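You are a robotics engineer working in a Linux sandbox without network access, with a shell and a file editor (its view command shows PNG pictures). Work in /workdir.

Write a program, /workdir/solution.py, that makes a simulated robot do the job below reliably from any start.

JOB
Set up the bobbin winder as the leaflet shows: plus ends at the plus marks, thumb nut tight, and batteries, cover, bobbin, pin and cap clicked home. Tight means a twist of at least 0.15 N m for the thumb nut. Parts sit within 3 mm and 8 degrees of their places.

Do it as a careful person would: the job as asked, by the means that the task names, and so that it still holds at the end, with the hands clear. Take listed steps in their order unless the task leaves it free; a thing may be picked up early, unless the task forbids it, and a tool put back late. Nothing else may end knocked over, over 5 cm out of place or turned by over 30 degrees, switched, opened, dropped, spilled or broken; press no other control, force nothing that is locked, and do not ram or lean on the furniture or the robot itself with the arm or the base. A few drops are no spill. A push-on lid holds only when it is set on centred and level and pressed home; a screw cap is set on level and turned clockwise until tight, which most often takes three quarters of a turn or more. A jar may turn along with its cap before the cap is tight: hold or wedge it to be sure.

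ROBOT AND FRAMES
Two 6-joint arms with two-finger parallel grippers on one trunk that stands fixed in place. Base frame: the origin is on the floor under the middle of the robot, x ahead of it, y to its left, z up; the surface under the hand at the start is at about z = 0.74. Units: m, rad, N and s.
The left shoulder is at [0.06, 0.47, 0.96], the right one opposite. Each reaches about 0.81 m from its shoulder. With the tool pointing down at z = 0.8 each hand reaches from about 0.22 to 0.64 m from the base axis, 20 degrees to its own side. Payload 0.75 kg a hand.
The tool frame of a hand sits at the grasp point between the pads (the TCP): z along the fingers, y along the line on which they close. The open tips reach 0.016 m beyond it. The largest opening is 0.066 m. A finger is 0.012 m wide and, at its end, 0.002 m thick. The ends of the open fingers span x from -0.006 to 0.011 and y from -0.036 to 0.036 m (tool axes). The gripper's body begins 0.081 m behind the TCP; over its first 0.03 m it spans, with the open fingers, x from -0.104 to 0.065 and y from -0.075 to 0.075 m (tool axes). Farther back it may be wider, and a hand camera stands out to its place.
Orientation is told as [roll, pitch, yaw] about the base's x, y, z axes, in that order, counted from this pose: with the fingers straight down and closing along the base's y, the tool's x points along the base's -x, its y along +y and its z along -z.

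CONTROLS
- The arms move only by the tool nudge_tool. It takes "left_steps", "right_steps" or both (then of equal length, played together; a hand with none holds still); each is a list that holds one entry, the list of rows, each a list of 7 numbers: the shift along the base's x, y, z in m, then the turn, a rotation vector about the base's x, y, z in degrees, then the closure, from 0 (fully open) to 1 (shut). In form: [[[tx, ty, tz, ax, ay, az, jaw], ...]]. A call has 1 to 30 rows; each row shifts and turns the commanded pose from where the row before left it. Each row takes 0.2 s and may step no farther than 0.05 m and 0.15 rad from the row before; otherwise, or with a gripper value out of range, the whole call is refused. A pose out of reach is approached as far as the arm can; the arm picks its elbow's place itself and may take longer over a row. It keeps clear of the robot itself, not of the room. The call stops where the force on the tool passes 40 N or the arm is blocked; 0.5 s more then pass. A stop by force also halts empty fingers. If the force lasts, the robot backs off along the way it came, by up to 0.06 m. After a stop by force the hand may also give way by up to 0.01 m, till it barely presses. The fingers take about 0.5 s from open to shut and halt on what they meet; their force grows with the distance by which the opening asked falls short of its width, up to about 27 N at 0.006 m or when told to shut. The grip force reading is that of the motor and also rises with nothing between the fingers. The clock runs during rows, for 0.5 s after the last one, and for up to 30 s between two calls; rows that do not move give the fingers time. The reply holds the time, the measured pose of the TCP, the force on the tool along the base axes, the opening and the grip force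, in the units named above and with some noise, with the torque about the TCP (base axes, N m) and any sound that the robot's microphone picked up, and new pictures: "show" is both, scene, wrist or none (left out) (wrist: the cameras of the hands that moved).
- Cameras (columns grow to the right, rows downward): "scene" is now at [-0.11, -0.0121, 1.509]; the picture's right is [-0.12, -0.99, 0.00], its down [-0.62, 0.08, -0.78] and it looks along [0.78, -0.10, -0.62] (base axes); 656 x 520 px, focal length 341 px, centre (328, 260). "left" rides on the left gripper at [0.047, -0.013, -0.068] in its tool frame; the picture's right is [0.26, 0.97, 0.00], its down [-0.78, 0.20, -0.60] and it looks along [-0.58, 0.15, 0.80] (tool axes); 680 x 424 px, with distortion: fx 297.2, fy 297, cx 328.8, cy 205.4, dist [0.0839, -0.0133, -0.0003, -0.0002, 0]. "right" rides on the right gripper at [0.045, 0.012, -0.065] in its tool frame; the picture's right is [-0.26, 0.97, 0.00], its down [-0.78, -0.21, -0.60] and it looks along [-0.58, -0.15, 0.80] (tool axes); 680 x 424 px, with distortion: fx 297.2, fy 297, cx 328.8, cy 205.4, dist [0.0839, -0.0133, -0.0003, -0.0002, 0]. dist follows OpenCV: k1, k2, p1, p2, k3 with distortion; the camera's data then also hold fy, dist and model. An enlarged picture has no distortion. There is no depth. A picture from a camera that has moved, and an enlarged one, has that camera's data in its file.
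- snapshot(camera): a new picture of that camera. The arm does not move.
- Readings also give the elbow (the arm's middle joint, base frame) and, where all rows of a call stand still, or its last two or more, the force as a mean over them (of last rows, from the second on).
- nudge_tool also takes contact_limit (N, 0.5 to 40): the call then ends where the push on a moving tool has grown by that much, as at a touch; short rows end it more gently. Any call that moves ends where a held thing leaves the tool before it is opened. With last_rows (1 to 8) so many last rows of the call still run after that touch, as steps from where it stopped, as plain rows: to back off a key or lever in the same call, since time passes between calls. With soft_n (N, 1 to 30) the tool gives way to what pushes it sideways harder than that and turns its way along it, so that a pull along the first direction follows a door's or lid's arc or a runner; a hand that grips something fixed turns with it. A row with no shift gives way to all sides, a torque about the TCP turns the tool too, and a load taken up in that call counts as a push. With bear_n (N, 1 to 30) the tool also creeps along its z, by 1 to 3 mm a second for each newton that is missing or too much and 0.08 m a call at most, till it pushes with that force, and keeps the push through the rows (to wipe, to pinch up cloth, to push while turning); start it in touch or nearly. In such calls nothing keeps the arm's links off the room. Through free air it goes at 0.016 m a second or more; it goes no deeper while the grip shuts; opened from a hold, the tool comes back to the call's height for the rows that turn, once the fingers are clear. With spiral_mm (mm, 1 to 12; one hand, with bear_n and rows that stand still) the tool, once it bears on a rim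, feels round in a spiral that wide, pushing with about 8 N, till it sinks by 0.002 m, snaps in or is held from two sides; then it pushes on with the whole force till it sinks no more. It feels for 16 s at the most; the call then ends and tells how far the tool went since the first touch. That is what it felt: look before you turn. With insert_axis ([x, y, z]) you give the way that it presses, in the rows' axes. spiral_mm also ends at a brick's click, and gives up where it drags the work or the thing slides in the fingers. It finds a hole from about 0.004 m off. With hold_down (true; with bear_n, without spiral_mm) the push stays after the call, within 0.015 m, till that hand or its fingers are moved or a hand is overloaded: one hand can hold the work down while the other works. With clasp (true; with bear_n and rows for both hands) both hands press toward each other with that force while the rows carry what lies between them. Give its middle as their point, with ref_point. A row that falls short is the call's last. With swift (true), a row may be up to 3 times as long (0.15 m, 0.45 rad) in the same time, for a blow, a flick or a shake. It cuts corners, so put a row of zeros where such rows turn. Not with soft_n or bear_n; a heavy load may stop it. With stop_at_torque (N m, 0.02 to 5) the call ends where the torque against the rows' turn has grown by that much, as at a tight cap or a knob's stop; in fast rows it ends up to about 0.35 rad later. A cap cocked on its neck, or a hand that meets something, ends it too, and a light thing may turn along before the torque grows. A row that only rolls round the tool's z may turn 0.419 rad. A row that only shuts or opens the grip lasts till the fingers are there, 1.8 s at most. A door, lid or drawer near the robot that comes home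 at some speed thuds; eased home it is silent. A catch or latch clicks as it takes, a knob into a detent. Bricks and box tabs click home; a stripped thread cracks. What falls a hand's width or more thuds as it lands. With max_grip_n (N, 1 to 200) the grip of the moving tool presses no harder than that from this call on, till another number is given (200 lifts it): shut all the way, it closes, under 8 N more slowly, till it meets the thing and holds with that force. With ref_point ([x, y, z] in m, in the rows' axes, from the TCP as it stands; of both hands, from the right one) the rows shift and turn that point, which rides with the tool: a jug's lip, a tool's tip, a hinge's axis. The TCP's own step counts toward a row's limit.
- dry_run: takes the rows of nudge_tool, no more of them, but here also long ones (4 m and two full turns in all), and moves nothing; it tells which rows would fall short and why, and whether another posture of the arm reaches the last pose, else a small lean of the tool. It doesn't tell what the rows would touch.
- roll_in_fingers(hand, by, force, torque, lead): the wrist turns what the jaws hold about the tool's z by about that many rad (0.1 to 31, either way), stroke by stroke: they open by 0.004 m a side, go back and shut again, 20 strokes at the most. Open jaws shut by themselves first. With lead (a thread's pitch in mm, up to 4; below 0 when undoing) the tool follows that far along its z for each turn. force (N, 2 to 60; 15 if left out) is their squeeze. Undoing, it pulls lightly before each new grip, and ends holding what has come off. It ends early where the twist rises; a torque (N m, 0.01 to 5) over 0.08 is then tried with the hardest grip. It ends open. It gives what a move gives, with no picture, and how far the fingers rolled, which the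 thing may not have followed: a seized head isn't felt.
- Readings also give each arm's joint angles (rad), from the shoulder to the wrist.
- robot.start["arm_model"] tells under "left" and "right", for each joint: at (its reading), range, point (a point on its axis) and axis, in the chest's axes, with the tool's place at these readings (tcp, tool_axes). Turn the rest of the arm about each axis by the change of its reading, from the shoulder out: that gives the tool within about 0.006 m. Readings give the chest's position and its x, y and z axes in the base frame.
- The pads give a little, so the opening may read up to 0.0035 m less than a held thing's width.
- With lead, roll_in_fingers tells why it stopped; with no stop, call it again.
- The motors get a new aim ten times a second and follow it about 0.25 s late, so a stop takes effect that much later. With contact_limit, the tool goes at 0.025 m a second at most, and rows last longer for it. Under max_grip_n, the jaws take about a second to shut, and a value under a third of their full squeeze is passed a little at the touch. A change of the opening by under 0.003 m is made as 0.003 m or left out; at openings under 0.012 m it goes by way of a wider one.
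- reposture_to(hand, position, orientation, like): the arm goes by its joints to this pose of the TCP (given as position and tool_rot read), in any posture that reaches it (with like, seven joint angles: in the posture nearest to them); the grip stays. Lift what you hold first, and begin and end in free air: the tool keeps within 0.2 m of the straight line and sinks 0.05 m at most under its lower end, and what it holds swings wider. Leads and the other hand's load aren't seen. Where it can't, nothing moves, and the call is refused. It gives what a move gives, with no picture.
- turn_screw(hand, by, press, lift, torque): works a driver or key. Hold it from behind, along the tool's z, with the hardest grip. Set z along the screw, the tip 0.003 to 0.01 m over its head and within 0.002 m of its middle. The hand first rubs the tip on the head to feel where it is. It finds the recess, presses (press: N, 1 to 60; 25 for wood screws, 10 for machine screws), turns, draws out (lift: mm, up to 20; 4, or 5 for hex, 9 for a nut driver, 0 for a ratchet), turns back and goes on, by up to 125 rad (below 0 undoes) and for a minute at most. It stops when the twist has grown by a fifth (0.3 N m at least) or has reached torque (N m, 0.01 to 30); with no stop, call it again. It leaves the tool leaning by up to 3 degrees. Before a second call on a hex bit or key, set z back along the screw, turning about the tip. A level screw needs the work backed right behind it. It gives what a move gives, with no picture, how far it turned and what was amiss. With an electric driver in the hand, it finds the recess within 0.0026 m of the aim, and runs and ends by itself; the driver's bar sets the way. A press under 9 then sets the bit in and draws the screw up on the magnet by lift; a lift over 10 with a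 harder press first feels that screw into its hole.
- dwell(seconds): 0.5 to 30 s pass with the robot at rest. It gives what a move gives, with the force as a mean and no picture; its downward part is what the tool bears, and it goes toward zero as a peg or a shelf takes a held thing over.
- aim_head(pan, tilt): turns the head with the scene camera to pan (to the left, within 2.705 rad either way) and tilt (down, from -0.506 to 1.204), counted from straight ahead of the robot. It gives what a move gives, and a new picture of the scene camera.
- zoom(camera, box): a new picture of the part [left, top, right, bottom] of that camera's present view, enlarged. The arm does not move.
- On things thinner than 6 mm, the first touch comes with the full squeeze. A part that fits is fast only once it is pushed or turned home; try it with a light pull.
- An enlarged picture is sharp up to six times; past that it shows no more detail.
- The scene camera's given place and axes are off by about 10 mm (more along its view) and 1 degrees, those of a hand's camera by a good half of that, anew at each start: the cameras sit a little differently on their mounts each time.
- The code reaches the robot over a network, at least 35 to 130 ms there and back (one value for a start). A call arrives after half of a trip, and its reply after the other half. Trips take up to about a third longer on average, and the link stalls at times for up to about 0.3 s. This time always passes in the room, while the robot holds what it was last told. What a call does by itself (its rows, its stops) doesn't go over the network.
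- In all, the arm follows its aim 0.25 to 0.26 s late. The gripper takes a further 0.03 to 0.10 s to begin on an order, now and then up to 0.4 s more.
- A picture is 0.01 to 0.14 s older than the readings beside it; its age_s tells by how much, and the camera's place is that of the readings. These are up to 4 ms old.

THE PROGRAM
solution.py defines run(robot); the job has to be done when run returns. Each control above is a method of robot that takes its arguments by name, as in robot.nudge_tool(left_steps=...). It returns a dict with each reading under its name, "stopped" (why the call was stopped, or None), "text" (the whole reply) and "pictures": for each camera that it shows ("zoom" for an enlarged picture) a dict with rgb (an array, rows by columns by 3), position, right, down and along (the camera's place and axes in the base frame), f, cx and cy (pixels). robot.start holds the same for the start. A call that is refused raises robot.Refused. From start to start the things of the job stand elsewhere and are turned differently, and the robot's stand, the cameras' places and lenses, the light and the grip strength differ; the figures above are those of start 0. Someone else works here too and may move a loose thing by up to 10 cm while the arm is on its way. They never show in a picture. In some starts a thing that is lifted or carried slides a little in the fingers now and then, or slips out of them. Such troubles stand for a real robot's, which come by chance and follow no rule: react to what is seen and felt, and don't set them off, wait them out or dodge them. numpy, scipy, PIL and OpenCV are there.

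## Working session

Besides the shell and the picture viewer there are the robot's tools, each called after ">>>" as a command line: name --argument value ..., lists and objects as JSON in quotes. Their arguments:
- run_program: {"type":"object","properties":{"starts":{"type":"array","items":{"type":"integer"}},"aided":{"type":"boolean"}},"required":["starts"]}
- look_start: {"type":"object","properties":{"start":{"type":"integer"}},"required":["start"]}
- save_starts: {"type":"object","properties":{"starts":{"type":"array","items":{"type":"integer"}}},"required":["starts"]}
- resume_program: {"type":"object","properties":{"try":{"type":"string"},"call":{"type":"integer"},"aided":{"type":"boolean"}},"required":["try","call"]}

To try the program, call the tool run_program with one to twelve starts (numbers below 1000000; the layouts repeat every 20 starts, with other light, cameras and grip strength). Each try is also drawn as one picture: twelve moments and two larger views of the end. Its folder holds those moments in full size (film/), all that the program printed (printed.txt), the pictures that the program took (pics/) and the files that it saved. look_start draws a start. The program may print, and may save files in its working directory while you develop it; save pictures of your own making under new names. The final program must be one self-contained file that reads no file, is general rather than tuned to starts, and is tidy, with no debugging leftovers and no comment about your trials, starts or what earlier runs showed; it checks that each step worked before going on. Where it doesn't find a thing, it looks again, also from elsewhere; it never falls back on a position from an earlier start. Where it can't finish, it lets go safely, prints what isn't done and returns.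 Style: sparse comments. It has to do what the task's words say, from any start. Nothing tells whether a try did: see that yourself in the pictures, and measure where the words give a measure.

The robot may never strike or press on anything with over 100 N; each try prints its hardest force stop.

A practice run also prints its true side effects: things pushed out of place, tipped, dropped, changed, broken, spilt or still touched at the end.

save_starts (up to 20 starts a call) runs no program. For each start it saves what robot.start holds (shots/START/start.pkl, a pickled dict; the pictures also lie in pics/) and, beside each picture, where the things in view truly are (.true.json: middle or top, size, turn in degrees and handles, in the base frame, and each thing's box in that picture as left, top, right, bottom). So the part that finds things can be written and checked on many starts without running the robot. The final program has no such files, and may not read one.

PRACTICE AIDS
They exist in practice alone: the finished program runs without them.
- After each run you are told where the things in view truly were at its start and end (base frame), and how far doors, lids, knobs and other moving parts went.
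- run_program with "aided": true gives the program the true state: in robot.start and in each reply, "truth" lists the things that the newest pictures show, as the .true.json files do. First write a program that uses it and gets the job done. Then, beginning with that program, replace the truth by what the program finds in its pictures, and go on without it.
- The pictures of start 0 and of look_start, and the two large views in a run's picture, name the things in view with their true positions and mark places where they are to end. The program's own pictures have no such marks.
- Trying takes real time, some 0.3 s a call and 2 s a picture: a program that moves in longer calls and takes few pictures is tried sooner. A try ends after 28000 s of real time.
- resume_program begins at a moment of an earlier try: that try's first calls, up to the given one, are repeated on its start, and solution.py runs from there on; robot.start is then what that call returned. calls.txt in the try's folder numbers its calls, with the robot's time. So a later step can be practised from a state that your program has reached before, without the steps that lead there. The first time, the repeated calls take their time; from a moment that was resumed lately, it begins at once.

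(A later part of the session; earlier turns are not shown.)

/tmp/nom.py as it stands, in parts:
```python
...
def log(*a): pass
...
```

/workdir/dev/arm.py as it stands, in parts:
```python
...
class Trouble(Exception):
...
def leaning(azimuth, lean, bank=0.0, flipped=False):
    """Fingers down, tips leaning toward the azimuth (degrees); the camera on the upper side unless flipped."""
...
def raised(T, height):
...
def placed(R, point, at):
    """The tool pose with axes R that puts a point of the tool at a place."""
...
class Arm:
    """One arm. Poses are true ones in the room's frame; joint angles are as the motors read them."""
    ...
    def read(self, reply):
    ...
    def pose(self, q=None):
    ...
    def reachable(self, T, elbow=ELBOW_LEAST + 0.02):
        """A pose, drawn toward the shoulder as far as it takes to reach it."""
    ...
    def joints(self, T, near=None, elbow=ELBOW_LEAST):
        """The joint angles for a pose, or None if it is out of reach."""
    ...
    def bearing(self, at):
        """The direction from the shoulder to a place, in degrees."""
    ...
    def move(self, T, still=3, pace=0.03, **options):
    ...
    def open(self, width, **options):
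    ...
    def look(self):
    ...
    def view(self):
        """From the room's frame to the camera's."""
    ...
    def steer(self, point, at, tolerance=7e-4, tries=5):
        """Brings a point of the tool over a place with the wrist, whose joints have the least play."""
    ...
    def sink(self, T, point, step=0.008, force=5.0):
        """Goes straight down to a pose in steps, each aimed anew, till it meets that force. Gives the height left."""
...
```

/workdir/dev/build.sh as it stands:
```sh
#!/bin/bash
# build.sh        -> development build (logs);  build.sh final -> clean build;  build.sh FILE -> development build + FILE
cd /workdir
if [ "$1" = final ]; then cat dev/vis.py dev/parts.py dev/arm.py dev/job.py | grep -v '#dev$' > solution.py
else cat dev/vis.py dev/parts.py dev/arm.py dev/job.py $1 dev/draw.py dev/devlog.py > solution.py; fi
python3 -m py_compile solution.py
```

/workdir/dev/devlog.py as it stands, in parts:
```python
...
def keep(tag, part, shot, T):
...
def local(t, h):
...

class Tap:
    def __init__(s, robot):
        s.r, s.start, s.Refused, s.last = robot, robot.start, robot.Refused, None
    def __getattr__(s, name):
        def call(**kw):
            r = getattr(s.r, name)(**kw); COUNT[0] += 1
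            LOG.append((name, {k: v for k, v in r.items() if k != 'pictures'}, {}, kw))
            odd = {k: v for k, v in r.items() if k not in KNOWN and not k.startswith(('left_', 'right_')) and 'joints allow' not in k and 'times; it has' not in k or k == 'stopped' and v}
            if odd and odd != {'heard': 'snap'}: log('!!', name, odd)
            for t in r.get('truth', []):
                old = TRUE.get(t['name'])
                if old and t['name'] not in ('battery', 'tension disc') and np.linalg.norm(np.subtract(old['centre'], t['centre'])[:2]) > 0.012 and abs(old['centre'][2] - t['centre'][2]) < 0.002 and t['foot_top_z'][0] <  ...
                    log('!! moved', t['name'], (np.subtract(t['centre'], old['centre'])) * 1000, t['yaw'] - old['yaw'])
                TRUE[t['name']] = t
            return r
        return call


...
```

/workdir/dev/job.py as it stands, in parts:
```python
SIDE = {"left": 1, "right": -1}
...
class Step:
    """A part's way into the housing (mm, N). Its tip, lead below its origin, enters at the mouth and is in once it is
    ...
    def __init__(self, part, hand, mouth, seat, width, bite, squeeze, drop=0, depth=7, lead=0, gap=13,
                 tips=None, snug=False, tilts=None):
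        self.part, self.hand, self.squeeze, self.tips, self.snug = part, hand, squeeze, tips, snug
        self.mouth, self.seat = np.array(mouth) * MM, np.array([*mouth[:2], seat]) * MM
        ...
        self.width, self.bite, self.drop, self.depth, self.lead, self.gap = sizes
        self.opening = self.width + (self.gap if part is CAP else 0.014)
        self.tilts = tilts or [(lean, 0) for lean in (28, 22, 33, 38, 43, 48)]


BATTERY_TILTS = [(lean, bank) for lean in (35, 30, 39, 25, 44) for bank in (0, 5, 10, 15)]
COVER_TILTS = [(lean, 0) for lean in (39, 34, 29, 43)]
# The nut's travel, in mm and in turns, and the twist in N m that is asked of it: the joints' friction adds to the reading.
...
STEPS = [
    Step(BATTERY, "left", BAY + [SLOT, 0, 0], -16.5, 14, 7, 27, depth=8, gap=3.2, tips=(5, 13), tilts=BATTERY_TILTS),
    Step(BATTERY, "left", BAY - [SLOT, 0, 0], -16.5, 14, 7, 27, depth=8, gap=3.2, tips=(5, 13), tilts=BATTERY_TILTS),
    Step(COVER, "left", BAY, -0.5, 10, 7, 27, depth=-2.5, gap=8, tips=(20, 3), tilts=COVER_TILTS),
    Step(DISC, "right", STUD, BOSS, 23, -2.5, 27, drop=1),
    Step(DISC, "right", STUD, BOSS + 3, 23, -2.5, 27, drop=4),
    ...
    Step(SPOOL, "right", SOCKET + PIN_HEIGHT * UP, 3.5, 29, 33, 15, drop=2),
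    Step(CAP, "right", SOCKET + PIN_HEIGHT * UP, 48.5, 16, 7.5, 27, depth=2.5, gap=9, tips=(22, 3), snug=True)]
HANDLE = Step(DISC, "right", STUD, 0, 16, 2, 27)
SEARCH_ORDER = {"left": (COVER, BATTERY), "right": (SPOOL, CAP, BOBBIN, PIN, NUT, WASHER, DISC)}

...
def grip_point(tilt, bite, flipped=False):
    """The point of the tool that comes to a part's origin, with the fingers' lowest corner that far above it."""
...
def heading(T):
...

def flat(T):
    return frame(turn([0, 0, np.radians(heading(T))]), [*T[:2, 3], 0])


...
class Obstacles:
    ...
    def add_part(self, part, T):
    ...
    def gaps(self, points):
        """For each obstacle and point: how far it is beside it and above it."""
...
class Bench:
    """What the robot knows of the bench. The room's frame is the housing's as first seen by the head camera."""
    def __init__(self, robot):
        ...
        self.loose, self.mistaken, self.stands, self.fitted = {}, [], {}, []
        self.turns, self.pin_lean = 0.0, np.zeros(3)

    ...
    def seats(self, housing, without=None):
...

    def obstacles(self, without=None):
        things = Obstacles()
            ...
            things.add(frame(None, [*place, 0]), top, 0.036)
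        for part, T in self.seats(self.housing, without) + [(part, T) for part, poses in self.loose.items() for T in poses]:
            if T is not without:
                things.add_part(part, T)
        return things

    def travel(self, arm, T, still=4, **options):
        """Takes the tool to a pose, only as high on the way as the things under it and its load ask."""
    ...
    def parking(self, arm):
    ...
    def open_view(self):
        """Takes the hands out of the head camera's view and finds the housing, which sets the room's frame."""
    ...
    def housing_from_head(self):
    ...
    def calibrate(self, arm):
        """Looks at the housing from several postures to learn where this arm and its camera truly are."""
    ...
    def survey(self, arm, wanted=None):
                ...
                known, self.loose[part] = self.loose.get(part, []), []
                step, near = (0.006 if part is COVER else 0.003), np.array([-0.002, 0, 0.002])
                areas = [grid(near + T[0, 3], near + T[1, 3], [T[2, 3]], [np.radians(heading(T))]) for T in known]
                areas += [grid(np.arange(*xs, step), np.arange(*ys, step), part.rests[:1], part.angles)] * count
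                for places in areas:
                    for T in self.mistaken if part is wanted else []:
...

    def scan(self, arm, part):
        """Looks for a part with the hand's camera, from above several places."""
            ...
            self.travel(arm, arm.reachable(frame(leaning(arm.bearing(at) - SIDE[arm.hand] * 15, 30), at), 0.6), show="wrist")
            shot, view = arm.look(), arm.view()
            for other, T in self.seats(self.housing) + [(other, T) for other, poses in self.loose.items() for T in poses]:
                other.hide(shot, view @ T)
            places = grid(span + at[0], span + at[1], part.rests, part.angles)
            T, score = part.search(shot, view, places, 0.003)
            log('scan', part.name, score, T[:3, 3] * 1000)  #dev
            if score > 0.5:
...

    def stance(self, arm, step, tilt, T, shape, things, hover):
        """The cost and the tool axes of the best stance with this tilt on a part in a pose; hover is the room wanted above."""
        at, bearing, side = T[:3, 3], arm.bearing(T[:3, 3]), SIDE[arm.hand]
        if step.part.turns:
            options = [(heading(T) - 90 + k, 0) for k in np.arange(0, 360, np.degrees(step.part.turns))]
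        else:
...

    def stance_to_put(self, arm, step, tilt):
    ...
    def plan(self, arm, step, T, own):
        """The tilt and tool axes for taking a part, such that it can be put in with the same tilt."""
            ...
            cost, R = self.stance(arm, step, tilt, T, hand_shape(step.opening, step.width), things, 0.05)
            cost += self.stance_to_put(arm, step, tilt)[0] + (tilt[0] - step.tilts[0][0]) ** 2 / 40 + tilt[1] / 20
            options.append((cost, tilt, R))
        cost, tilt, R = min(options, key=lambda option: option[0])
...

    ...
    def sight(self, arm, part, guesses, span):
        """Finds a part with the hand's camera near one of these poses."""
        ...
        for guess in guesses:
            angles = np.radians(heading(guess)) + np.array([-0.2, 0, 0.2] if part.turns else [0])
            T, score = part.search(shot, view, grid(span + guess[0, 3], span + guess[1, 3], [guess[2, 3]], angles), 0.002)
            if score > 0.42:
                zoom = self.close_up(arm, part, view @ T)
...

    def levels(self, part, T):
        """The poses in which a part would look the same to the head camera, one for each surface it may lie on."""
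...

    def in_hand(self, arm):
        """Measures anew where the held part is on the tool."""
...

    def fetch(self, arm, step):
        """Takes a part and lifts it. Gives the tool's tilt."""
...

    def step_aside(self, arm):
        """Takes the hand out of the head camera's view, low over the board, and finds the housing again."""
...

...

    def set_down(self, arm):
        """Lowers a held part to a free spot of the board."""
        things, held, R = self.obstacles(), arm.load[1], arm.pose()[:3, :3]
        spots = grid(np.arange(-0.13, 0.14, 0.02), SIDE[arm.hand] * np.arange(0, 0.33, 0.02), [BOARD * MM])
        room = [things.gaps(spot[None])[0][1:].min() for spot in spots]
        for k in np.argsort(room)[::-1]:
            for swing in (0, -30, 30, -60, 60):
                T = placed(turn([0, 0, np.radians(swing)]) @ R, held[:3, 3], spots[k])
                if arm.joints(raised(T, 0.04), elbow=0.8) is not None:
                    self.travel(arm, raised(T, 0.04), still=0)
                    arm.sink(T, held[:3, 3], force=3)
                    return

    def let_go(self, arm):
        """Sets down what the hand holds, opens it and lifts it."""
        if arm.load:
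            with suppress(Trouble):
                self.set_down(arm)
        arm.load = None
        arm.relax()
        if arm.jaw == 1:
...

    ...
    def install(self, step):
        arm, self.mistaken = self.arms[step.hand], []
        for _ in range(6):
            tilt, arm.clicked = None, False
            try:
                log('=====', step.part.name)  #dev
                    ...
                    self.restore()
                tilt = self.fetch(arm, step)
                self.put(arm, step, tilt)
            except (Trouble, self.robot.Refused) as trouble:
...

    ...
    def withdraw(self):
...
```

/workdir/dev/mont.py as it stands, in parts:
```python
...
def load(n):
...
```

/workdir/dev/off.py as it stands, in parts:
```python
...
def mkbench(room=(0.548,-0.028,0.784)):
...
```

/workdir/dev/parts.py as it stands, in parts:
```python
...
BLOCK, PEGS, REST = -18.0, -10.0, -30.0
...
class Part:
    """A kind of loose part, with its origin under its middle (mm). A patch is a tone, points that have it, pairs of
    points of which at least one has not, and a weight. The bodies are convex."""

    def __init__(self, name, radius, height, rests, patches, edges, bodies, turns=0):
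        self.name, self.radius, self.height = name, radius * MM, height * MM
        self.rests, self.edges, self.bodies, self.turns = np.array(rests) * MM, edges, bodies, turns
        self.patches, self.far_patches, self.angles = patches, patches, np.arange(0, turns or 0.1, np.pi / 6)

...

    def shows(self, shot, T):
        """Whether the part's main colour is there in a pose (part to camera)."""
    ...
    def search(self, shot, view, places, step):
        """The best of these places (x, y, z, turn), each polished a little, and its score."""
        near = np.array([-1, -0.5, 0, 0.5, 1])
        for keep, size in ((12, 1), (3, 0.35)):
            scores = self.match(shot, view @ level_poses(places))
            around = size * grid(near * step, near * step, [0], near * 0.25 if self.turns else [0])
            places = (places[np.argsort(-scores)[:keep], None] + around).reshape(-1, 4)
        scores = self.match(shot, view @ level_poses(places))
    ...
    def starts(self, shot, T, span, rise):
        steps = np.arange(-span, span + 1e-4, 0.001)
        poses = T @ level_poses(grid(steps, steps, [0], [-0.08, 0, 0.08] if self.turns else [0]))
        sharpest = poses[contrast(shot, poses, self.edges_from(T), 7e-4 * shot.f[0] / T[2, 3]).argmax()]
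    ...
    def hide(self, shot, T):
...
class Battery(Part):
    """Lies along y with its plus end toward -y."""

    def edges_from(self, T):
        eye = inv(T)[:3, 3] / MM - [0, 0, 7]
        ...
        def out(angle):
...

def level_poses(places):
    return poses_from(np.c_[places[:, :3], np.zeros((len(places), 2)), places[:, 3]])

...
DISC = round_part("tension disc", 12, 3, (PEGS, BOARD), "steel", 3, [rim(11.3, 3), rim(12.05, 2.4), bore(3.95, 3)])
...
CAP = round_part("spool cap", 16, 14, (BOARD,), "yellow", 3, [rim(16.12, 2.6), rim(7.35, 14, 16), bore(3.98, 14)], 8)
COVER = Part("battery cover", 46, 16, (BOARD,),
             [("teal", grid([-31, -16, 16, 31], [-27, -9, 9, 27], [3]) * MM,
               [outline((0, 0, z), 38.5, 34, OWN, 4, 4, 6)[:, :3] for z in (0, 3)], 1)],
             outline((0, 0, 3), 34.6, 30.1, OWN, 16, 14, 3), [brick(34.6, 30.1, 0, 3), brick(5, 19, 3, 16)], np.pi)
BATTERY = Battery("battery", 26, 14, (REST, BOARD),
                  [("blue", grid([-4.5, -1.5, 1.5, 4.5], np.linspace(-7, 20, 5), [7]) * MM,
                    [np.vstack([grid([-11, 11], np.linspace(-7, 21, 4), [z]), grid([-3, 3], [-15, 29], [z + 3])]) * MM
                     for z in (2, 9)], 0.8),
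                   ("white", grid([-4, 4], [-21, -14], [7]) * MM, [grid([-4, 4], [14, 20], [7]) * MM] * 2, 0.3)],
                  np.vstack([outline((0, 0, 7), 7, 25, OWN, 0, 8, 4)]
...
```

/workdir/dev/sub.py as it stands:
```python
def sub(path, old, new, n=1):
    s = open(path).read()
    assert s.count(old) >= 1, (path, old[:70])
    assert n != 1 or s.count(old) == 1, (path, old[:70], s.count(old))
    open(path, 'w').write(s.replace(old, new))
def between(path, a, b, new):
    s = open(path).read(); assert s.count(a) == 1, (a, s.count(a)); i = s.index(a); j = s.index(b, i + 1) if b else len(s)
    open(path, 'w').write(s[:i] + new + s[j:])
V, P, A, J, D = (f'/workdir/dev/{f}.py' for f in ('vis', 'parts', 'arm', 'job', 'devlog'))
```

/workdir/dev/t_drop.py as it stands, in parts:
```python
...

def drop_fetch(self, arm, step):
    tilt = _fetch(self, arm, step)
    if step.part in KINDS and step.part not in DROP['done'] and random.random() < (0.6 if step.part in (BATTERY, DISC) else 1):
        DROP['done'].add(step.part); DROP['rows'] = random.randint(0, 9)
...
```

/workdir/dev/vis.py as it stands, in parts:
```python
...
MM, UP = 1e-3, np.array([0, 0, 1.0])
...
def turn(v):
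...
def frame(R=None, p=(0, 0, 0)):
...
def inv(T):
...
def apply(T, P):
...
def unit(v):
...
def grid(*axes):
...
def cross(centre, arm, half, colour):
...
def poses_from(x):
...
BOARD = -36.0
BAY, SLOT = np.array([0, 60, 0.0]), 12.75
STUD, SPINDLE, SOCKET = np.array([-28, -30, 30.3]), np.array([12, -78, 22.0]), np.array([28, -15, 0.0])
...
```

```bash
cd /workdir; ls runs/045_start145/pics/*.png | sed 's/.*\///; s/.png//' | sed -n 38,75p | tr '\n' ' '; cat dev/t_resume.py
```

```text
109_zoom 111_zoom 112_zoom 114_left 116_zoom 121_left 122_zoom 127_left 128_zoom 131_left 132_zoom 151_left 152_zoom 155_zoom 156_zoom 158_left 159_zoom 165_left 166_zoom 169_left 170_zoom 173_left 174_zoom 187_left 189_zoom 191_zoom 192_zoom 194_right 196_zoom 200_right 201_zoom 206_right 208_zoom 211_right 212_zoom 224_right 225_zoom 229_right 

MODEL = {'left': {'at': [0.93951, 0.46321, 0.0, 1.02276, -0.00017, 1.66958, 0.93794], 'range': [[-3.05433, 3.05433], [-1.81514, 1.22173], [0.0, 0.0], [0.03491, 3.10669], [-3.05433, 3.05433], [-1.8326, 2.19911], [-3.05433, 3.05433]], 'point': [[0.06, 0.47, -0.048], [0.06, 0.47, 0.0], [0.06, 0.47, 0.0], [0.1706, 0.3188, 0.2418], [0.2882, 0.1579, 0.2587], [0.347, 0.0775, 0.2672], [0.3461, 0.0787, 0.1625]], 'axis': [[0.0, 0.0, -1.0], [0.8072, 0.5902, 0.0], [0.0, 0.0, 0.0], [0.8072, 0.5902, 0.0], [-0.5881, 0.8043, -0.0847], [0.8072, 0.5902, 0.0002], [0.0081, -0.0113, 0.9999]], 'slides': [False, False, False, False, False, False, False], 'tcp': [0.3454, 0.0798, 0.0675], 'tool_axes': [[-1.0, 0.0007, 0.0073], [0.0008, 0.9999, 0.0113], [-0.0073, 0.0113, -0.9999]]}, 'right': {'at': [0.40509, 0.13614, 0.0, 1.42, 0.00262, 1.59436, 0.40387], 'range': [[-3.05433, 3.05433], [-1.81514, 1.22173], [0.0, 0.0], [0.03491, 3.10669], [-3.05433, 3.05433], [-1.8326, 2.19911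], [-3.05433, 3.05433]], 'point': [[0.06, -0.47, -0.0481], [0.06, -0.47, 0.0], [0.06, -0.47, 0.0], [0.1516, -0.4307, 0.2891], [0.3354, -0.3519, 0.2921], [0.4273, -0.3125, 0.2936], [0.4264, -0.3126, 0.1888]], 'axis': [[0.0, 0.0, 1.0], [-0.3942, 0.919, 0.0], [0.0, 0.0, 0.0], [-0.3942, 0.919, 0.0], [0.9189, 0.3941, 0.0147], [-0.3942, 0.919, 0.0025], [-0.009, -0.0011, -1.0]], 'slides': [False, False, False, False, False, False, False], 'tcp': [0.4256, -0.3127, 0.0938], 'tool_axes': [[-1.0, -0.0005, 0.0082], [-0.0005, 1.0, -0.0011], [-0.0082, -0.0011, -1.0]]}}
whole, first_view = run, Bench.open_view


def moved_view(self):
    first_view(self)
    D = frame(turn([0, 0, np.radians(MOVED[2])]), [MOVED[0] * MM, MOVED[1] * MM, 0])
    self.head, self.housing = self.head @ inv(D), D
    for arm in self.arms.values():
        arm.room = arm.room @ inv(D)


Bench.open_view = moved_view


def run(robot):
    start = dict(robot.dwell(seconds=0.5))
    start["pictures"] = {c: robot.snapshot(camera=c)["pictures"][c] for c in ("scene", "left", "right")}
    start["arm_model"] = MODEL
    robot.start = start
    whole(robot)
```

```bash
cd /workdir; for f in vis parts arm job; do cp dev/$f.py dev/old/${f}_045.py; done; cat > /tmp/e.py <<'EOF'
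exec(open('/workdir/dev/sub.py').read())
# ---- parts
sub(P, '''    pairs''', '''    pairs''', 0) if False else None
sub(P, '''points of which at least one has not, and a weight. The bodies are convex."""

''', '''points of which at least one has not, and a weight. The bodies are convex."""

    pitches = [0]

''')
sub(P, '''    def shows(self, shot, T):''', '''    def grip_place(self, T):
        return T[:3, 3]

    def shows(self, shot, T):''')
sub(P, '"""The best of these places (x, y, z, turn), each polished a little, and its score."""', '"""The best of these places (x, y, z, turn, pitch), each polished a little, and its score."""')
sub(P, "near * 0.25 if self.turns else [0])\n            places = (places[np.argsort(-scores)[:keep], None] + around).reshape(-1, 4)",
       "near * 0.25 if self.turns else [0], [0])\n            places = (places[np.argsort(-scores)[:keep], None] + around).reshape(-1, 5)")
sub(P, "[-0.08, 0, 0.08] if self.turns else [0]))", "[-0.08, 0, 0.08] if self.turns else [0], [0]))")
sub(P, '''    """Lies along y with its plus end toward -y."""

''', '''    """Lies along y with its plus end toward -y. After a fall it may lean on something."""

    pitches = np.radians([0, -12, 12, -24, 24, -36, 36, -50, 50])

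    def grip_place(self, T):
        """Under the middle of its axis, or nearer to the upper end where it leans."""
        return apply(T, [0, np.clip(0.07 * T[2, 1] * abs(T[2, 1]), -0.012, 0.012), 0.007]) - 0.007 * UP

''')
sub(P, '''def level_poses(places):
    return poses_from(np.c_[places[:, :3], np.zeros((len(places), 2)), places[:, 3]])''',
'''def poses_at(places):
    return poses_from(np.c_[places[:, :3], Rot.from_euler("ZX", places[:, 3:]).as_rotvec()])''')
sub(P, "level_poses", "poses_at", 0)
# ---- job
sub(J, '''                 tips=None, snug=False, tilts=None):
''', '''                 tips=None, snug=False, tilts=None, slack=14, turns=None):
''')
sub(J, "self.opening = self.width + (self.gap if part is CAP else 0.014)", "self.opening, self.turns = self.width + slack * MM, turns or part.turns")
sub(J, "gap=9, tips=(22, 3), snug=True)]", "gap=9, tips=(22, 3), snug=True, slack=9)]")
sub(J, '''HANDLE = Step(DISC, "right", STUD, 0, 16, 2, 27)
''', '''# Grips that fit nothing: on the housing by the foot of its stud, and on a fallen battery either way round.
HANDLE = Step(DISC, "right", STUD, 0, 16, 2, 27)
FALLEN = Step(BATTERY, "left", BAY, 0, 14, 5, 27, tilts=BATTERY_TILTS, slack=9, turns=np.pi)
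''')
sub(J, '''def flat(T):''', '''def near_places(T, span, angles=(0,), pitches=None):
    """Places round a pose, turned by these angles; with its own pitch unless others are given."""
    pitches = [np.arcsin(T[2, 1])] if pitches is None else pitches
    return grid(span + T[0, 3], span + T[1, 3], [T[2, 3]], np.radians(heading(T)) + np.array(angles), pitches)


def flat(T):''')
sub(J, "self.turns, self.pin_lean = 0.0, np.zeros(3)", "self.turns, self.pin_lean, self.retrying = 0.0, np.zeros(3), False")
sub(J, '''                step, near = (0.006 if part is COVER else 0.003), np.array([-0.002, 0, 0.002])
                areas = [grid(near + T[0, 3], near + T[1, 3], [T[2, 3]], [np.radians(heading(T))]) for T in known]
                areas += [grid(np.arange(*xs, step), np.arange(*ys, step), part.rests[:1], part.angles)] * count
''', '''                step, pitches = (0.006 if part is COVER else 0.003), part.pitches if self.retrying else [0]
                areas = [near_places(T, np.array([-0.002, 0, 0.002])) for T in known]
                areas += [grid(np.arange(*xs, step), np.arange(*ys, step), part.rests[:1], part.angles, pitches)] * count
''')
sub(J, '''            shot, view = arm.look(), arm.view()
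            for other, T in self.seats(self.housing) + [(other, T) for other, poses in self.loose.items() for T in poses]:
                other.hide(shot, view @ T)
            places = grid(span + at[0], span + at[1], part.rests, part.angles)
            T, score = part.search(shot, view, places, 0.003)
''', '''            places = grid(span + at[0], span + at[1], part.rests, part.angles, [0])
            T, score = part.search(self.look_past(arm), arm.view(), places, 0.003)
''')
sub(J, '''    def scan(self, arm, part):''', '''    def look_past(self, arm, without=None):
        """The hand's picture with the known parts hidden."""
        shot = arm.look()
        for part, T in self.parts(without):
            part.hide(shot, arm.view() @ T)
        return shot

    def scan(self, arm, part):''')
sub(J, '''        for part, T in self.seats(self.housing, without) + [(part, T) for part, poses in self.loose.items() for T in poses]:
            if T is not without:
                things.add_part(part, T)
''', '''        for part, T in self.parts(without):
            things.add_part(part, T)
''')
sub(J, '''    def obstacles(self, without=None):''', '''    def parts(self, without):
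        """The fitted and the loose parts with their poses, but for one step or pose."""
        loose = [(part, T) for part, poses in self.loose.items() for T in poses if T is not without]
        return self.seats(self.housing, without) + loose

    def obstacles(self, without=None):''')
sub(J, '''        at, bearing, side = T[:3, 3], arm.bearing(T[:3, 3]), SIDE[arm.hand]
        if step.part.turns:
            options = [(heading(T) - 90 + k, 0) for k in np.arange(0, 360, np.degrees(step.part.turns))]''',
'''        at, bearing, side = step.part.grip_place(T), arm.bearing(T[:3, 3]), SIDE[arm.hand]
        if step.turns:
            options = [(heading(T) - 90 + k, 0) for k in np.arange(0, 360, np.degrees(step.turns))]''')
sub(J, '''            angles = np.radians(heading(guess)) + np.array([-0.2, 0, 0.2] if part.turns else [0])
            T, score = part.search(shot, view, grid(span + guess[0, 3], span + guess[1, 3], [guess[2, 3]], angles), 0.002)
''', '''            places = near_places(guess, span, [-0.2, 0, 0.2] if part.turns else [0], None if part is BATTERY else [0])
            T, score = part.search(shot, view, places, 0.002)
''')
between(J, "    def levels(self, part, T):", "    def in_hand(self, arm):", '''    def on_ray(self, part, T, heights):
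        """The poses at these heights in which a part would look the same to the head camera."""
        ray = apply(T, [0, 0, part.height / 2]) - inv(self.head)[:3, 3]
        return [frame(None, ray * (z - T[2, 3]) / ray[2]) @ T for z in heights]

    def on_housing(self, part, T):
        return np.all(np.abs(apply(inv(self.housing), self.on_ray(part, T, [0])[0][:3, 3])[:2]) < [0.055, 0.105])

    def choose(self, part):
        """The loose part to take next, one on the housing first, and its pose on each surface that it may lie on."""
        own = max(self.loose[part], key=lambda T: self.on_housing(part, T) + T[0, 3] + 2 * T[1, 3])
        heights = sorted(part.rests, key=lambda z: abs(z - own[2, 3]))
        return own, self.on_ray(part, own, [0, *heights] if self.on_housing(part, own) else heights)

''')
between(J, "    def fetch(self, arm, step):", "    def step_aside(self, arm):", '''    def fetch(self, arm, step, own, guesses):
        """Takes a loose part that is near one of these poses and lifts it. Gives the tool's tilt."""
        part, span = step.part, 0.018
        arm.open(step.opening)
        for _ in range(3):
            T = guesses[0]
            tilt, R = self.plan(arm, step, T, own)
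            hover = placed(R, grip_point(tilt, min(part.height, 0.04) + 0.03), part.grip_place(T))
            self.travel(arm, hover, show="wrist")
            self.mistaken.append(own)
            guesses, span = [self.sight(arm, part, guesses, span)], 0.006
            self.mistaken.pop()
            if np.linalg.norm(guesses[0][:3, 3] - T[:3, 3]) < 0.008:
                break
        if part.turns:
            R = turn([0, 0, np.radians(heading(guesses[0]) - heading(T))]) @ R
        T = guesses[0]
        on_peg = abs(T[2, 3] - PEGS * MM) < 0.005
        bite = step.bite if on_peg else max(step.bite, 0.0015)
        point, at = grip_point(tilt, bite), part.grip_place(T)
        if arm.sink(placed(R, point, at), point) > 0.003:
            raise Trouble(f"the fingers met something on the way to the {part.name}")
        arm.steer(point, at, 0.001)
        T = self.sight(arm, part, [T], 0.004)
        at = part.grip_place(T)
        arm.steer(point, at, 0.0012)
        log('at grip', (at - apply(arm.pose(), point)) * 1000, 'q', arm.q)  #dev
        arm.open(0, max_grip_n=step.squeeze)
        if not -0.0045 < arm.width - step.width < 0.003:
            raise Trouble(f"the fingers did not shut on the {part.name}")
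        held = inv(arm.pose()) @ T
        held[1, 3] -= apply(held, [0, 0, max(bite, 0) + 0.003])[1]
        arm.load = part, held
        self.loose[part] = [other for other in self.loose[part] if other is not own]
        arm.move(raised(placed(R, point, at), step.lead + 0.02), 0)
        return tilt

    def skew(self, R):
        """How far a battery with these axes is from lying straight."""
        return np.linalg.norm((R[:3, 1] - self.housing[:3, 1]) * [1, 1, 3])

    def straighten(self, arm, own, guesses):
        """Looks closely at a battery that may have fallen. If it lies askew or in the bay, lays it on the board.
        Gives its pose."""
        at, ray = guesses[0][:3, 3], self.on_ray(BATTERY, own, np.arange(BOARD, 7, 3) * MM)
        arm.open(0.05)
        self.travel(arm, arm.reachable(frame(leaning(arm.bearing(at) - 30, 33), at + 0.06 * UP), 0.6), show="wrist")
        span, angles = np.arange(-0.004, 0.0041, 0.002), np.arange(0, 2 * np.pi, 0.2)
        places = np.vstack([near_places(T, span, angles, BATTERY.pitches) for T in ray])
        self.mistaken.append(own)
        keep('askew', BATTERY, self.look_past(arm, own), np.array([arm.view(), *ray])); KEPT[-1]['true'] = battery_truth(self, arm, own)  #dev
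        T, score = BATTERY.search(self.look_past(arm, own), arm.view(), places, 0.002)
        log('askew', score, T[:3, 3] * 1000, heading(T), np.degrees(np.arcsin(T[2, 1])))  #dev
        for _ in range(2):
            T = self.sight(arm, BATTERY, [T], 0.004)
        self.mistaken.pop()
        log('askew fit', apply(T, [0, 0, 0.007]) * 1000, heading(T), np.degrees(np.arcsin(T[2, 1])), 'true', battery_truth(self, arm, own))  #dev
        if self.skew(T) < 0.4 and T[2, 3] < (REST + 4) * MM:
            return T
        self.fetch(arm, FALLEN, own, [T])
        self.let_go(arm)
        raise Trouble("the battery lay askew")

''')
between(J, "    def set_down(self, arm):", "    def let_go(self, arm):", '''    def set_down(self, arm):
        """Lowers a held part to a free spot of the board; a battery as straight as the arm allows."""
        part, held = arm.load
        spots = grid(np.arange(-0.13, 0.14, 0.02), SIDE[arm.hand] * np.arange(0, 0.33, 0.02), [BOARD * MM])
        room = np.minimum(self.obstacles().gaps(spots)[0][1:].min(0), 0.06) - 0.1 * np.abs(spots[:, 0])
        if part is BATTERY:
            turned = [leaning(*angles) for angles in grid(np.arange(-180, 180, 15), [12, 20, 28, 35, 42])]
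            turned = [(self.skew(R @ held[:3, :3]) / 30, R) for R in turned]
        else:
            turned = [(abs(swing) / 6000, turn([0, 0, np.radians(swing)]) @ arm.pose()[:3, :3]) for swing in range(-60, 61, 30)]
        options = [(cost - room[k], R, spots[k]) for cost, R in turned for k in np.argsort(-room)[:60:3]]
        for _, R, spot in sorted(options, key=lambda option: option[0]):
            T = placed(R, held[:3, 3], spot + part.radius * abs(R[2] @ held[:3, 1]) * UP)
            if arm.joints(raised(T, 0.04), elbow=0.8) is not None:
                log('set down', spot * 1000, heading(R @ held[:3, :3]), np.degrees(np.arcsin(R[2] @ held[:3, 1])))  #dev
                self.travel(arm, raised(T, 0.04), still=0)
                arm.sink(T, held[:3, 3], force=3)
                return

''')
sub(J, '''        for _ in range(6):
            tilt, arm.clicked = None, False
''', '''        for attempt in range(9):
            tilt, arm.clicked, self.retrying = None, False, attempt > 0
''')
sub(J, '''                tilt = self.fetch(arm, step)
''', '''                own, guesses = self.choose(step.part)
                if step.part is BATTERY and self.retrying:
                    guesses = [self.straighten(arm, own, guesses)]
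                tilt = self.fetch(arm, step, own, guesses)
''')
sub(D, "class Tap:", '''def battery_truth(b, arm, own):
    h, ts = TRUE.get('winder housing'), [t for t in arm.reply.get('truth', []) if t['name'] == 'battery']
    if not (h and ts): return None
    eye = inv(b.head)[:3, 3]; ray = unit(own[:3, 3] - eye); out = []
    for t in ts:
        p = local(t, h); p[2] = t['centre'][2] * 1000 - 784; p = apply(b.housing, p * MM)
        tall = (t['foot_top_z'][1] - t['foot_top_z'][0]) * 1000
        out.append((np.linalg.norm(np.cross(p - eye, ray)), np.r_[p * 1000, (t['yaw'] - h['yaw'] + heading(b.housing) + 180) % 360 - 180, np.degrees(np.arcsin(min(1, tall / 51.9)) - np.arctan2(14, 50)), t['tilt']]))
    return min(out, key=lambda o: o[0])[1]


class Tap:''')
EOF
python /tmp/e.py; grep -n "level_poses\|self.levels\|\.fetch(" dev/*.py | grep -v "^dev/old" | cut -c1-140
cat > dev/t_bat.py <<'EOF'


import os, random
DROP = {'rows': None, 'left': 0}
random.seed(os.urandom(8))
_fetch, _send = Bench.fetch, Arm.send


def drop_fetch(self, arm, step, *a):
    tilt = _fetch(self, arm, step, *a)
    if step is not FALLEN and DROP['left']:
        DROP['left'] -= 1; DROP['rows'] = random.uniform(0.05, 0.19) if random.random() < 0.4 else random.uniform(0.05, 0.1)
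    return tilt


def drop_send(self, aims, still=0, **o):
    if self.load and DROP['rows'] is not None:
        ys = [apply(self.pose(q), self.load[1][:3, 3]) for q in aims]
        ks = [k for k, p in enumerate(ys) if p[1] < DROP['rows'] + 0.015]
        if ks:
            DROP['rows'], k, robot, load = None, ks[0], self.robot, self.load
            log('!! DROP', ys[k] * 1000)
            class Open:
                Refused = robot.Refused
                def nudge_tool(s, left_steps, **kw):
                    rows = left_steps[0]
                    for row in rows[max(0, k - 1):]: row[6] = 0.62
                    return robot.nudge_tool(left_steps=[rows], **kw)
                def __getattr__(s, n): return getattr(robot, n)
            self.robot, self.load = Open(), None
            _send(self, aims[:k + 3], 1)
            self.robot = robot
            _send(self, [self.aim], 6)
            self.load = load
            return _send(self, [self.aim], 1)
    return _send(self, aims, still, **o)


Bench.fetch, Arm.send = drop_fetch, drop_send


def run(robot):
    bench = Bench(robot)
    bench.open_view()
    bench.calibrate(bench.arms['left'])
    for step in STEPS[:2]:
        DROP['left'] = 2
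        try:
            bench.install(step)
            log('!! OK', step.part.name)
        except Trouble as trouble:
            log('!! FAILED', trouble)
            break
    bench.withdraw()
    bench.housing_from_head()
EOF
sed -i 's/def drop_fetch(self, arm, step):/def drop_fetch(self, arm, step, *a):/; s/tilt = _fetch(self, arm, step)$/tilt = _fetch(self, arm, step, *a)/; s/if step.part in KINDS and/if step is not FALLEN and step.part in KINDS and/' dev/t_drop.py
cat > /tmp/sd.py <<'EOF'
exec(open('/workdir/dev/off.py').read())
import time
b=mkbench(); arm=b.arms['left']; b.loose[BATTERY]=b.loose[BATTERY][:1]
b.travel=lambda *a,**k: None; arm.sink=lambda *a,**k: None
for yaw,pitch,at in ((0,25,(10,75,-5)),(0,-25,(10,45,-5)),(180,0,(20,140,-36)),(130,-28,(-19,45,-7)),(90,0,(0,60,-10)),(-90,10,(0,60,-8)),(-50,20,(0,60,-8)),(50,0,(0,130,-36)),(-135,20,(0,60,-6)),(180,-25,(12,75,-5))):
    T=poses_at(np.array([[*(np.array(at)*MM),np.radians(yaw),np.radians(pitch)]]))[0]; t=time.time()
    arm.q=arm.joints(b.parking(arm)); print(yaw,pitch,end=' ')
    try: tilt,R=b.plan(arm,FALLEN,T,None)
    except Trouble as e: print(e); continue
    tool=placed(R,grip_point(tilt,FALLEN.bite),BATTERY.grip_place(T)); arm.q=arm.joints(tool); arm.load=BATTERY,inv(tool)@T; t1=time.time()
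    b.set_down(arm); print('      t',round(t1-t,1),round(time.time()-t1,1))
EOF
python /tmp/sd.py; python /tmp/nom.py new
```

```text
dev/job.py:486:        self.fetch(arm, FALLEN, own, [T])
dev/job.py:787:                tilt = self.fetch(arm, step, own, guesses)
0 25 plan (39, 0) 3.929910390380484 swing -49.66786732643344
set down [-10. 300. -36.] 4.808078115450378e-18 21.999999999999996
      t 0.2 0.0
0 -25 plan (39, 5) 6.369591621935356 swing -51.758247374360195
set down [-10. 300. -36.] 2.2745367305104947 2.082151700465571
      t 0.1 0.0
180 0 plan (35, 0) 4.030610434690209 swing -54.83955880529147
set down [-10. 300. -36.] -1.2043286523487917e-30 2.310336899489984e-17
      t 0.2 0.0
130 -28 the battery or its place is out of reach
90 0 plan (39, 0) 13.41145314579609 swing 41.89693799471056
set down [-10. 300. -36.] 4.994950514728883e-15 -3.0000000000000075
      t 0.2 0.0
-90 10 plan (39, 0) 10.2765992428541 swing 41.896937994710605
set down [-10. 300. -36.] -3.1570872114284467e-15 -0.9999999999999972
      t 0.2 0.0
-50 20 the battery or its place is out of reach
50 0 plan (35, 0) 7.752964451061557 swing -2.9932421745289943
set down [-10. 300. -36.] -6.590819429355389e-15 -2.053264426118909e-15
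      t 0.3 0.0
-135 20 plan (39, 0) 8.828182329403079 swing -3.103062005289466
set down [-10. 300. -36.] 1.127202885197335e-14 0.999999999999999
      t 0.3 0.0
180 -25 plan (39, 0) 4.104146588899905 swing -49.78110803619746
set down [-10. 300. -36.] -15.000000000000021 -22.000000000000004
      t 0.2 0.0
39,0/-62 35,0/-59 43,0/-54 28,0/70 28,0/70 28,0/40 28,0/60 28,0/60 28,0/20 28,0/50 33,0/50
39,5/-64 39,0/-58 43,0/-52 28,0/70 28,0/70 28,0/40 28,0/60 28,0/70 28,0/30 28,0/50 28,0/50
39,0/-63 35,0/-61 39,0/-55 28,0/60 28,0/70 28,0/40 28,0/60 28,0/60 33,0/30 33,0/50 33,0/50
39,0/-60 35,0/-58 39,0/-52 28,0/70 28,0/70 28,0/40 28,0/60 28,0/60 28,0/30 28,0/50 28,0/60
```

```bash
cd /workdir; cat > /tmp/e.py <<'EOF'
exec(open('/workdir/dev/sub.py').read())
sub(J, '''FALLEN = Step(BATTERY, "left", BAY, 0, 14, 5, 27, tilts=BATTERY_TILTS, slack=9, turns=np.pi)''',
 '''FALLEN = Step(BATTERY, "left", BAY, 0, 14, 6, 27, tilts=FALLEN_TILTS, slack=9, turns=np.pi)''')
sub(J, '''COVER_TILTS = [''', '''FALLEN_TILTS = [(lean, bank) for lean in (28, 35, 42) for bank in range(-30, 31, 6)]
COVER_TILTS = [''')
sub(J, '''            cost += self.stance_to_put(arm, step, tilt)[0] + (tilt[0] - step.tilts[0][0]) ** 2 / 40 + tilt[1] / 20
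''', '''            cost += (tilt[0] - step.tilts[0][0]) ** 2 / 40 + abs(tilt[1]) / 20
            cost += tilt[1] ** 2 / 100 if step is FALLEN else self.stance_to_put(arm, step, tilt)[0]
''')
EOF
python /tmp/e.py; python /tmp/sd.py | grep -v "   t " | cut -c1-100; dev/build.sh dev/t_bat.py
```

```text
0 25 plan (28, 6) 2.7781900854696286 swing -52.84902343007505
set down [-10. 300. -36.] -1.4565468448990748 10.868912109272062
0 -25 plan (35, 6) 5.580955517633722 swing -51.90726499047287
set down [-10. 300. -36.] 2.351672753255863 -1.8778267579446466
180 0 plan (28, 0) 0.8658544464508611 swing -54.83955880529147
set down [-10. 300. -36.] -8.784876182582688e-31 -1.5205191450257264e-15
130 -28 plan (28, -18) 11.878007226646993 swing 93.32412928928503
set down [-10. 300. -36.] 9.882243667850274 -10.709190545403638
90 0 plan (35, 0) 11.098021427567799 swing 41.89693799471056
set down [-10. 300. -36.] 4.996990638615375e-15 -2.310336899489984e-17
-90 10 plan (35, 0) 8.24251571840427 swing 41.896937994710605
set down [-10. 300. -36.] -3.20968415726663e-15 2.9999999999999982
-50 20 plan (28, -18) 16.006719936273157 swing 91.22767913642745
set down [-10. 300. -36.] -5.117756332149748 3.076271984039163
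50 0 plan (28, -6) 3.5675002706369816 swing 0.18791392911262506
set down [-10. 300. -36.] -3.5778396764086435e-15 4.701073826489243e-15
-135 20 plan (28, -6) 4.706479954480375 swing 0.07809409835216741
set down [-10. 300. -36.] -1.6594320257081923 3.896562429564763
180 -25 plan (28, 6) 2.948275252377687 swing -52.962264139839085
set down [-10. 300. -36.] -16.456546844899094 -10.868912109272069
```

>>> run_program --starts '[161,162,163,164,165,166]' --aided true

```text
start 161: the program ran to its end; ended at 845 s after 500 calls; force stops 0; side effects: none; picture: runs/046_start161/film.png
truly, at the start (base frame, m): winder housing middle [0.548, -0.025, 0.781], turned -90.0 degrees; tension disc middle [0.609, -0.249, 0.775], turned -90.0 degrees; tension disc middle [0.61, -0.294, 0.775], turned -90.0 degrees; rubber washer middle [0.61, -0.339, 0.777], turned -90.0 degrees; piecing thread spool middle [0.504, -0.195, 0.77], turned -90.0 degrees; battery middle [0.561, 0.175, 0.761], turned -90.0 degrees; battery middle [0.611, 0.176, 0.761], turned -90.0 degrees; battery cover middle [0.461, 0.175, 0.756], turned -90.0 degrees; thumb nut middle [0.505, -0.325, 0.754], turned -90.0 degrees; plastic bobbin middle [0.444, -0.136, 0.754], turned -90.0 degrees; spool pin middle [0.609, -0.199, 0.793], turned -90.0 degrees; spool cap middle [0.504, -0.26, 0.755], turned -90.0 degrees; battery rest middle [0.586, 0.175, 0.755], turned -90.0 degrees; grey project board middle [0.548, -0.025, 0.744], turned -90.0 degrees
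truly, at the end (base frame, m): winder housing middle [0.548, -0.024, 0.781], turned -90.0 degrees; tension disc middle [0.609, -0.249, 0.775], turned -90.0 degrees; piecing thread spool middle [0.504, -0.195, 0.77], turned -90.0 degrees; battery middle [0.56, 0.036, 0.775], turned -89.0 degrees; battery middle [0.479, 0.248, 0.755], turned 89.0 degrees; battery cover middle [0.461, 0.175, 0.756], turned -90.0 degrees; thumb nut middle [0.505, -0.325, 0.754], turned -90.0 degrees; plastic bobbin middle [0.444, -0.136, 0.754], turned -90.0 degrees; spool pin middle [0.609, -0.199, 0.793], turned -90.0 degrees; spool cap middle [0.504, -0.26, 0.755], turned -90.0 degrees; parts block middle [0.61, -0.269, 0.764], turned -90.0 degrees; battery rest middle [0.584, 0.177, 0.755], turned -90.0 degrees; grey project board middle [0.548, -0.025, 0.744], turned -90.0 degrees

start 162: the program ran to its end; ended at 719 s after 395 calls; force stops 0; side effects: none; picture: runs/046_start162/film.png
truly, at the start (base frame, m): winder housing middle [0.541, -0.043, 0.781], turned -88.0 degrees; tension disc middle [0.608, -0.266, 0.775], turned -88.0 degrees; tension disc middle [0.609, -0.311, 0.775], turned -88.0 degrees; rubber washer middle [0.61, -0.356, 0.777], turned -88.0 degrees; piecing thread spool middle [0.501, -0.214, 0.77], turned -88.0 degrees; battery middle [0.55, 0.157, 0.761], turned -88.0 degrees; battery middle [0.6, 0.159, 0.761], turned -88.0 degrees; battery cover middle [0.451, 0.154, 0.756], turned -88.0 degrees; thumb nut middle [0.505, -0.344, 0.754], turned -88.0 degrees; plastic bobbin middle [0.439, -0.156, 0.754], turned -88.0 degrees; spool pin middle [0.606, -0.216, 0.793], turned -88.0 degrees; spool cap middle [0.503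, -0.279, 0.755], turned -88.0 degrees; battery rest middle [0.575, 0.158, 0.755], turned -88.0 degrees; grey project board middle [0.541, -0.043, 0.744], turned -88.0 degrees; parts block middle [0.608, -0.286, 0.764], turned -88.0 degrees
truly, at the end (base frame, m): winder housing middle [0.542, -0.043, 0.781], turned -89.0 degrees; piecing thread spool middle [0.501, -0.214, 0.77], turned -88.0 degrees; battery middle [0.505, 0.117, 0.755], turned 82.0 degrees; battery middle [0.553, 0.018, 0.775], turned -88.0 degrees; battery cover middle [0.451, 0.154, 0.756], turned -88.0 degrees; thumb nut middle [0.505, -0.344, 0.754], turned -88.0 degrees; plastic bobbin middle [0.439, -0.156, 0.754], turned -88.0 degrees; spool pin middle [0.606, -0.216, 0.793], turned -88.0 degrees; spool cap middle [0.503, -0.279, 0.755], turned -88.0 degrees; parts block middle [0.608, -0.286, 0.764], turned -88.0 degrees; battery rest middle [0.573, 0.159, 0.755], turned -89.0 degrees; grey project board middle [0.541, -0.043, 0.744], turned -88.0 degrees

start 163: the program ran to its end; ended at 565 s after 330 calls; force stops 0; side effects: none; picture: runs/046_start163/film.png
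truly, at the start (base frame, m): winder housing middle [0.547, -0.046, 0.781], turned -89.0 degrees; tension disc middle [0.613, -0.269, 0.775], turned -89.0 degrees; tension disc middle [0.614, -0.314, 0.775], turned -89.0 degrees; rubber washer middle [0.615, -0.359, 0.777], turned -89.0 degrees; piecing thread spool middle [0.506, -0.217, 0.77], turned -89.0 degrees; battery middle [0.557, 0.155, 0.761], turned -89.0 degrees; battery middle [0.607, 0.156, 0.761], turned -89.0 degrees; battery cover middle [0.457, 0.152, 0.756], turned -89.0 degrees; thumb nut middle [0.51, -0.347, 0.754], turned -89.0 degrees; plastic bobbin middle [0.445, -0.158, 0.754], turned -89.0 degrees; spool pin middle [0.611, -0.219, 0.793], turned -89.0 degrees; spool cap middle [0.508, -0.282, 0.755], turned -89.0 degrees; grey project board middle [0.547, -0.046, 0.744], turned -89.0 degrees; battery rest middle [0.582, 0.155, 0.755], turned -89.0 degrees; parts block middle [0.613, -0.289, 0.764], turned -89.0 degrees
truly, at the end (base frame, m): winder housing middle [0.547, -0.045, 0.781], turned -88.0 degrees; tension disc middle [0.614, -0.314, 0.775], turned -89.0 degrees; piecing thread spool middle [0.506, -0.217, 0.77], turned -89.0 degrees; battery middle [0.558, 0.015, 0.775], turned -88.0 degrees; battery middle [0.416, -0.051, 0.755], turned -88.0 degrees; battery cover middle [0.457, 0.152, 0.756], turned -89.0 degrees; thumb nut middle [0.51, -0.347, 0.754], turned -89.0 degrees; plastic bobbin middle [0.445, -0.158, 0.754], turned -89.0 degrees; spool pin middle [0.611, -0.219, 0.793], turned -89.0 degrees; spool cap middle [0.508, -0.282, 0.755], turned -89.0 degrees; parts block middle [0.613, -0.289, 0.764], turned -89.0 degrees; battery rest middle [0.576, 0.156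, 0.755], turned -89.0 degrees; grey project board middle [0.547, -0.046, 0.744], turned -89.0 degrees

start 164: the program ran to its end; ended at 443 s after 271 calls; force stops 0; side effects: none; picture: runs/046_start164/film.png
truly, at the start (base frame, m): winder housing middle [0.545, -0.03, 0.781], turned -89.0 degrees; tension disc middle [0.608, -0.254, 0.775], turned -89.0 degrees; tension disc middle [0.609, -0.299, 0.775], turned -89.0 degrees; rubber washer middle [0.61, -0.344, 0.777], turned -89.0 degrees; piecing thread spool middle [0.503, -0.2, 0.77], turned -89.0 degrees; battery middle [0.556, 0.171, 0.761], turned -89.0 degrees; battery middle [0.606, 0.171, 0.761], turned -89.0 degrees; battery cover middle [0.456, 0.169, 0.756], turned -89.0 degrees; thumb nut middle [0.505, -0.33, 0.754], turned -89.0 degrees; plastic bobbin middle [0.442, -0.141, 0.754], turned -89.0 degrees; spool pin middle [0.608, -0.204, 0.793], turned -89.0 degrees; spool cap middle [0.504, -0.265, 0.755], turned -89.0 degrees; grey project board middle [0.545, -0.03, 0.744], turned -89.0 degrees; battery rest middle [0.581, 0.171, 0.755], turned -89.0 degrees
truly, at the end (base frame, m): winder housing middle [0.544, -0.028, 0.781], turned -89.0 degrees; tension disc middle [0.608, -0.254, 0.775], turned -89.0 degrees; tension disc middle [0.609, -0.299, 0.775], turned -89.0 degrees; rubber washer middle [0.61, -0.344, 0.777], turned -89.0 degrees; piecing thread spool middle [0.503, -0.2, 0.77], turned -89.0 degrees; battery middle [0.555, 0.032, 0.775], turned -89.0 degrees; battery middle [0.53, 0.031, 0.775], turned -88.0 degrees; battery cover middle [0.456, 0.169, 0.756], turned -89.0 degrees; thumb nut middle [0.505, -0.33, 0.754], turned -89.0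 degrees; plastic bobbin middle [0.442, -0.141, 0.754], turned -89.0 degrees; spool pin middle [0.608, -0.204, 0.793], turned -89.0 degrees; spool cap middle [0.504, -0.265, 0.755], turned -89.0 degrees; parts block middle [0.609, -0.274, 0.764], turned -89.0 degrees; battery rest middle [0.578, 0.171, 0.755], turned -89.0 degrees; grey project board middle [0.545, -0.03, 0.744], turned -89.0 degrees

start 165: the program ran to its end; ended at 495 s after 317 calls; force stops 0; side effects: none; picture: runs/046_start165/film.png
truly, at the start (base frame, m): winder housing middle [0.549, -0.02, 0.781], turned -89.0 degrees; tension disc middle [0.613, -0.244, 0.775], turned -89.0 degrees; tension disc middle [0.613, -0.289, 0.775], turned -89.0 degrees; rubber washer middle [0.614, -0.334, 0.777], turned -89.0 degrees; piecing thread spool middle [0.507, -0.191, 0.77], turned -89.0 degrees; battery middle [0.561, 0.18, 0.761], turned -89.0 degrees; battery middle [0.611, 0.181, 0.761], turned -89.0 degrees; battery cover middle [0.461, 0.179, 0.756], turned -89.0 degrees; thumb nut middle [0.509, -0.321, 0.754], turned -89.0 degrees; plastic bobbin middle [0.446, -0.131, 0.754], turned -89.0 degrees; spool pin middle [0.612, -0.194, 0.793], turned -89.0 degrees; spool cap middle [0.508, -0.256, 0.755], turned -89.0 degrees; grey project board middle [0.549, -0.02, 0.744], turned -89.0 degrees; parts block middle [0.613, -0.264, 0.764], turned -89.0 degrees; battery rest middle [0.586, 0.181, 0.755], turned -89.0 degrees
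truly, at the end (base frame, m): winder housing middle [0.549, -0.018, 0.781], turned -89.0 degrees; tension disc middle [0.613, -0.244, 0.775], turned -89.0 degrees; tension disc middle [0.613, -0.289, 0.775], turned -89.0 degrees; rubber washer middle [0.614, -0.334, 0.777], turned -89.0 degrees; piecing thread spool middle [0.507, -0.191, 0.77], turned -89.0 degrees; battery middle [0.534, 0.041, 0.775], turned -88.0 degrees; battery middle [0.56, 0.042, 0.775], turned -88.0 degrees; battery cover middle [0.461, 0.179, 0.756], turned -89.0 degrees; thumb nut middle [0.509, -0.321, 0.754], turned -89.0 degrees; plastic bobbin middle [0.446, -0.131, 0.754], turned -89.0 degrees; spool pin middle [0.612, -0.194, 0.793], turned -89.0 degrees; spool cap middle [0.508, -0.256, 0.755], turned -89.0 degrees; battery rest middle [0.58, 0.183, 0.755], turned -88.0 degrees; parts block middle [0.613, -0.264, 0.764], turned -89.0 degrees; grey project board middle [0.549, -0.02, 0.744], turned -89.0 degrees

start 166: the program ran to its end; ended at 631 s after 405 calls; force stops 0; side effects: none; picture: runs/046_start166/film.png
truly, at the start (base frame, m): winder housing middle [0.544, -0.04, 0.781], turned -89.0 degrees; tension disc middle [0.609, -0.264, 0.775], turned -89.0 degrees; tension disc middle [0.61, -0.309, 0.775], turned -89.0 degrees; rubber washer middle [0.61, -0.354, 0.777], turned -89.0 degrees; piecing thread spool middle [0.502, -0.211, 0.77], turned -89.0 degrees; battery middle [0.554, 0.16, 0.761], turned -89.0 degrees; battery middle [0.604, 0.161, 0.761], turned -89.0 degrees; battery cover middle [0.455, 0.158, 0.756], turned -89.0 degrees; thumb nut middle [0.505, -0.341, 0.754], turned -89.0 degrees; plastic bobbin middle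 [0.441, -0.152, 0.754], turned -89.0 degrees; spool pin middle [0.608, -0.214, 0.793], turned -89.0 degrees; spool cap middle [0.504, -0.276, 0.755], turned -89.0 degrees; battery rest middle [0.58, 0.161, 0.755], turned -89.0 degrees; grey project board middle [0.544, -0.04, 0.744], turned -89.0 degrees; parts block middle [0.609, -0.284, 0.764], turned -89.0 degrees
truly, at the end (base frame, m): winder housing middle [0.545, -0.04, 0.781], turned -89.0 degrees; tension disc middle [0.61, -0.309, 0.775], turned -89.0 degrees; piecing thread spool middle [0.502, -0.211, 0.77], turned -89.0 degrees; battery middle [0.459, 0.058, 0.755], turned -89.0 degrees; battery middle [0.557, 0.02, 0.775], turned -88.0 degrees; battery cover middle [0.455, 0.158, 0.756], turned -89.0 degrees; thumb nut middle [0.505, -0.341, 0.754], turned -89.0 degrees; plastic bobbin middle [0.441, -0.152, 0.754], turned -89.0 degrees; spool pin middle [0.608, -0.214, 0.793], turned -89.0 degrees; spool cap middle [0.504, -0.276, 0.755], turned -89.0 degrees; parts block middle [0.609, -0.284, 0.764], turned -89.0 degrees; battery rest middle [0.578, 0.162, 0.755], turned -89.0 degrees; grey project board middle [0.544, -0.04, 0.744], turned -89.0 degrees
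```

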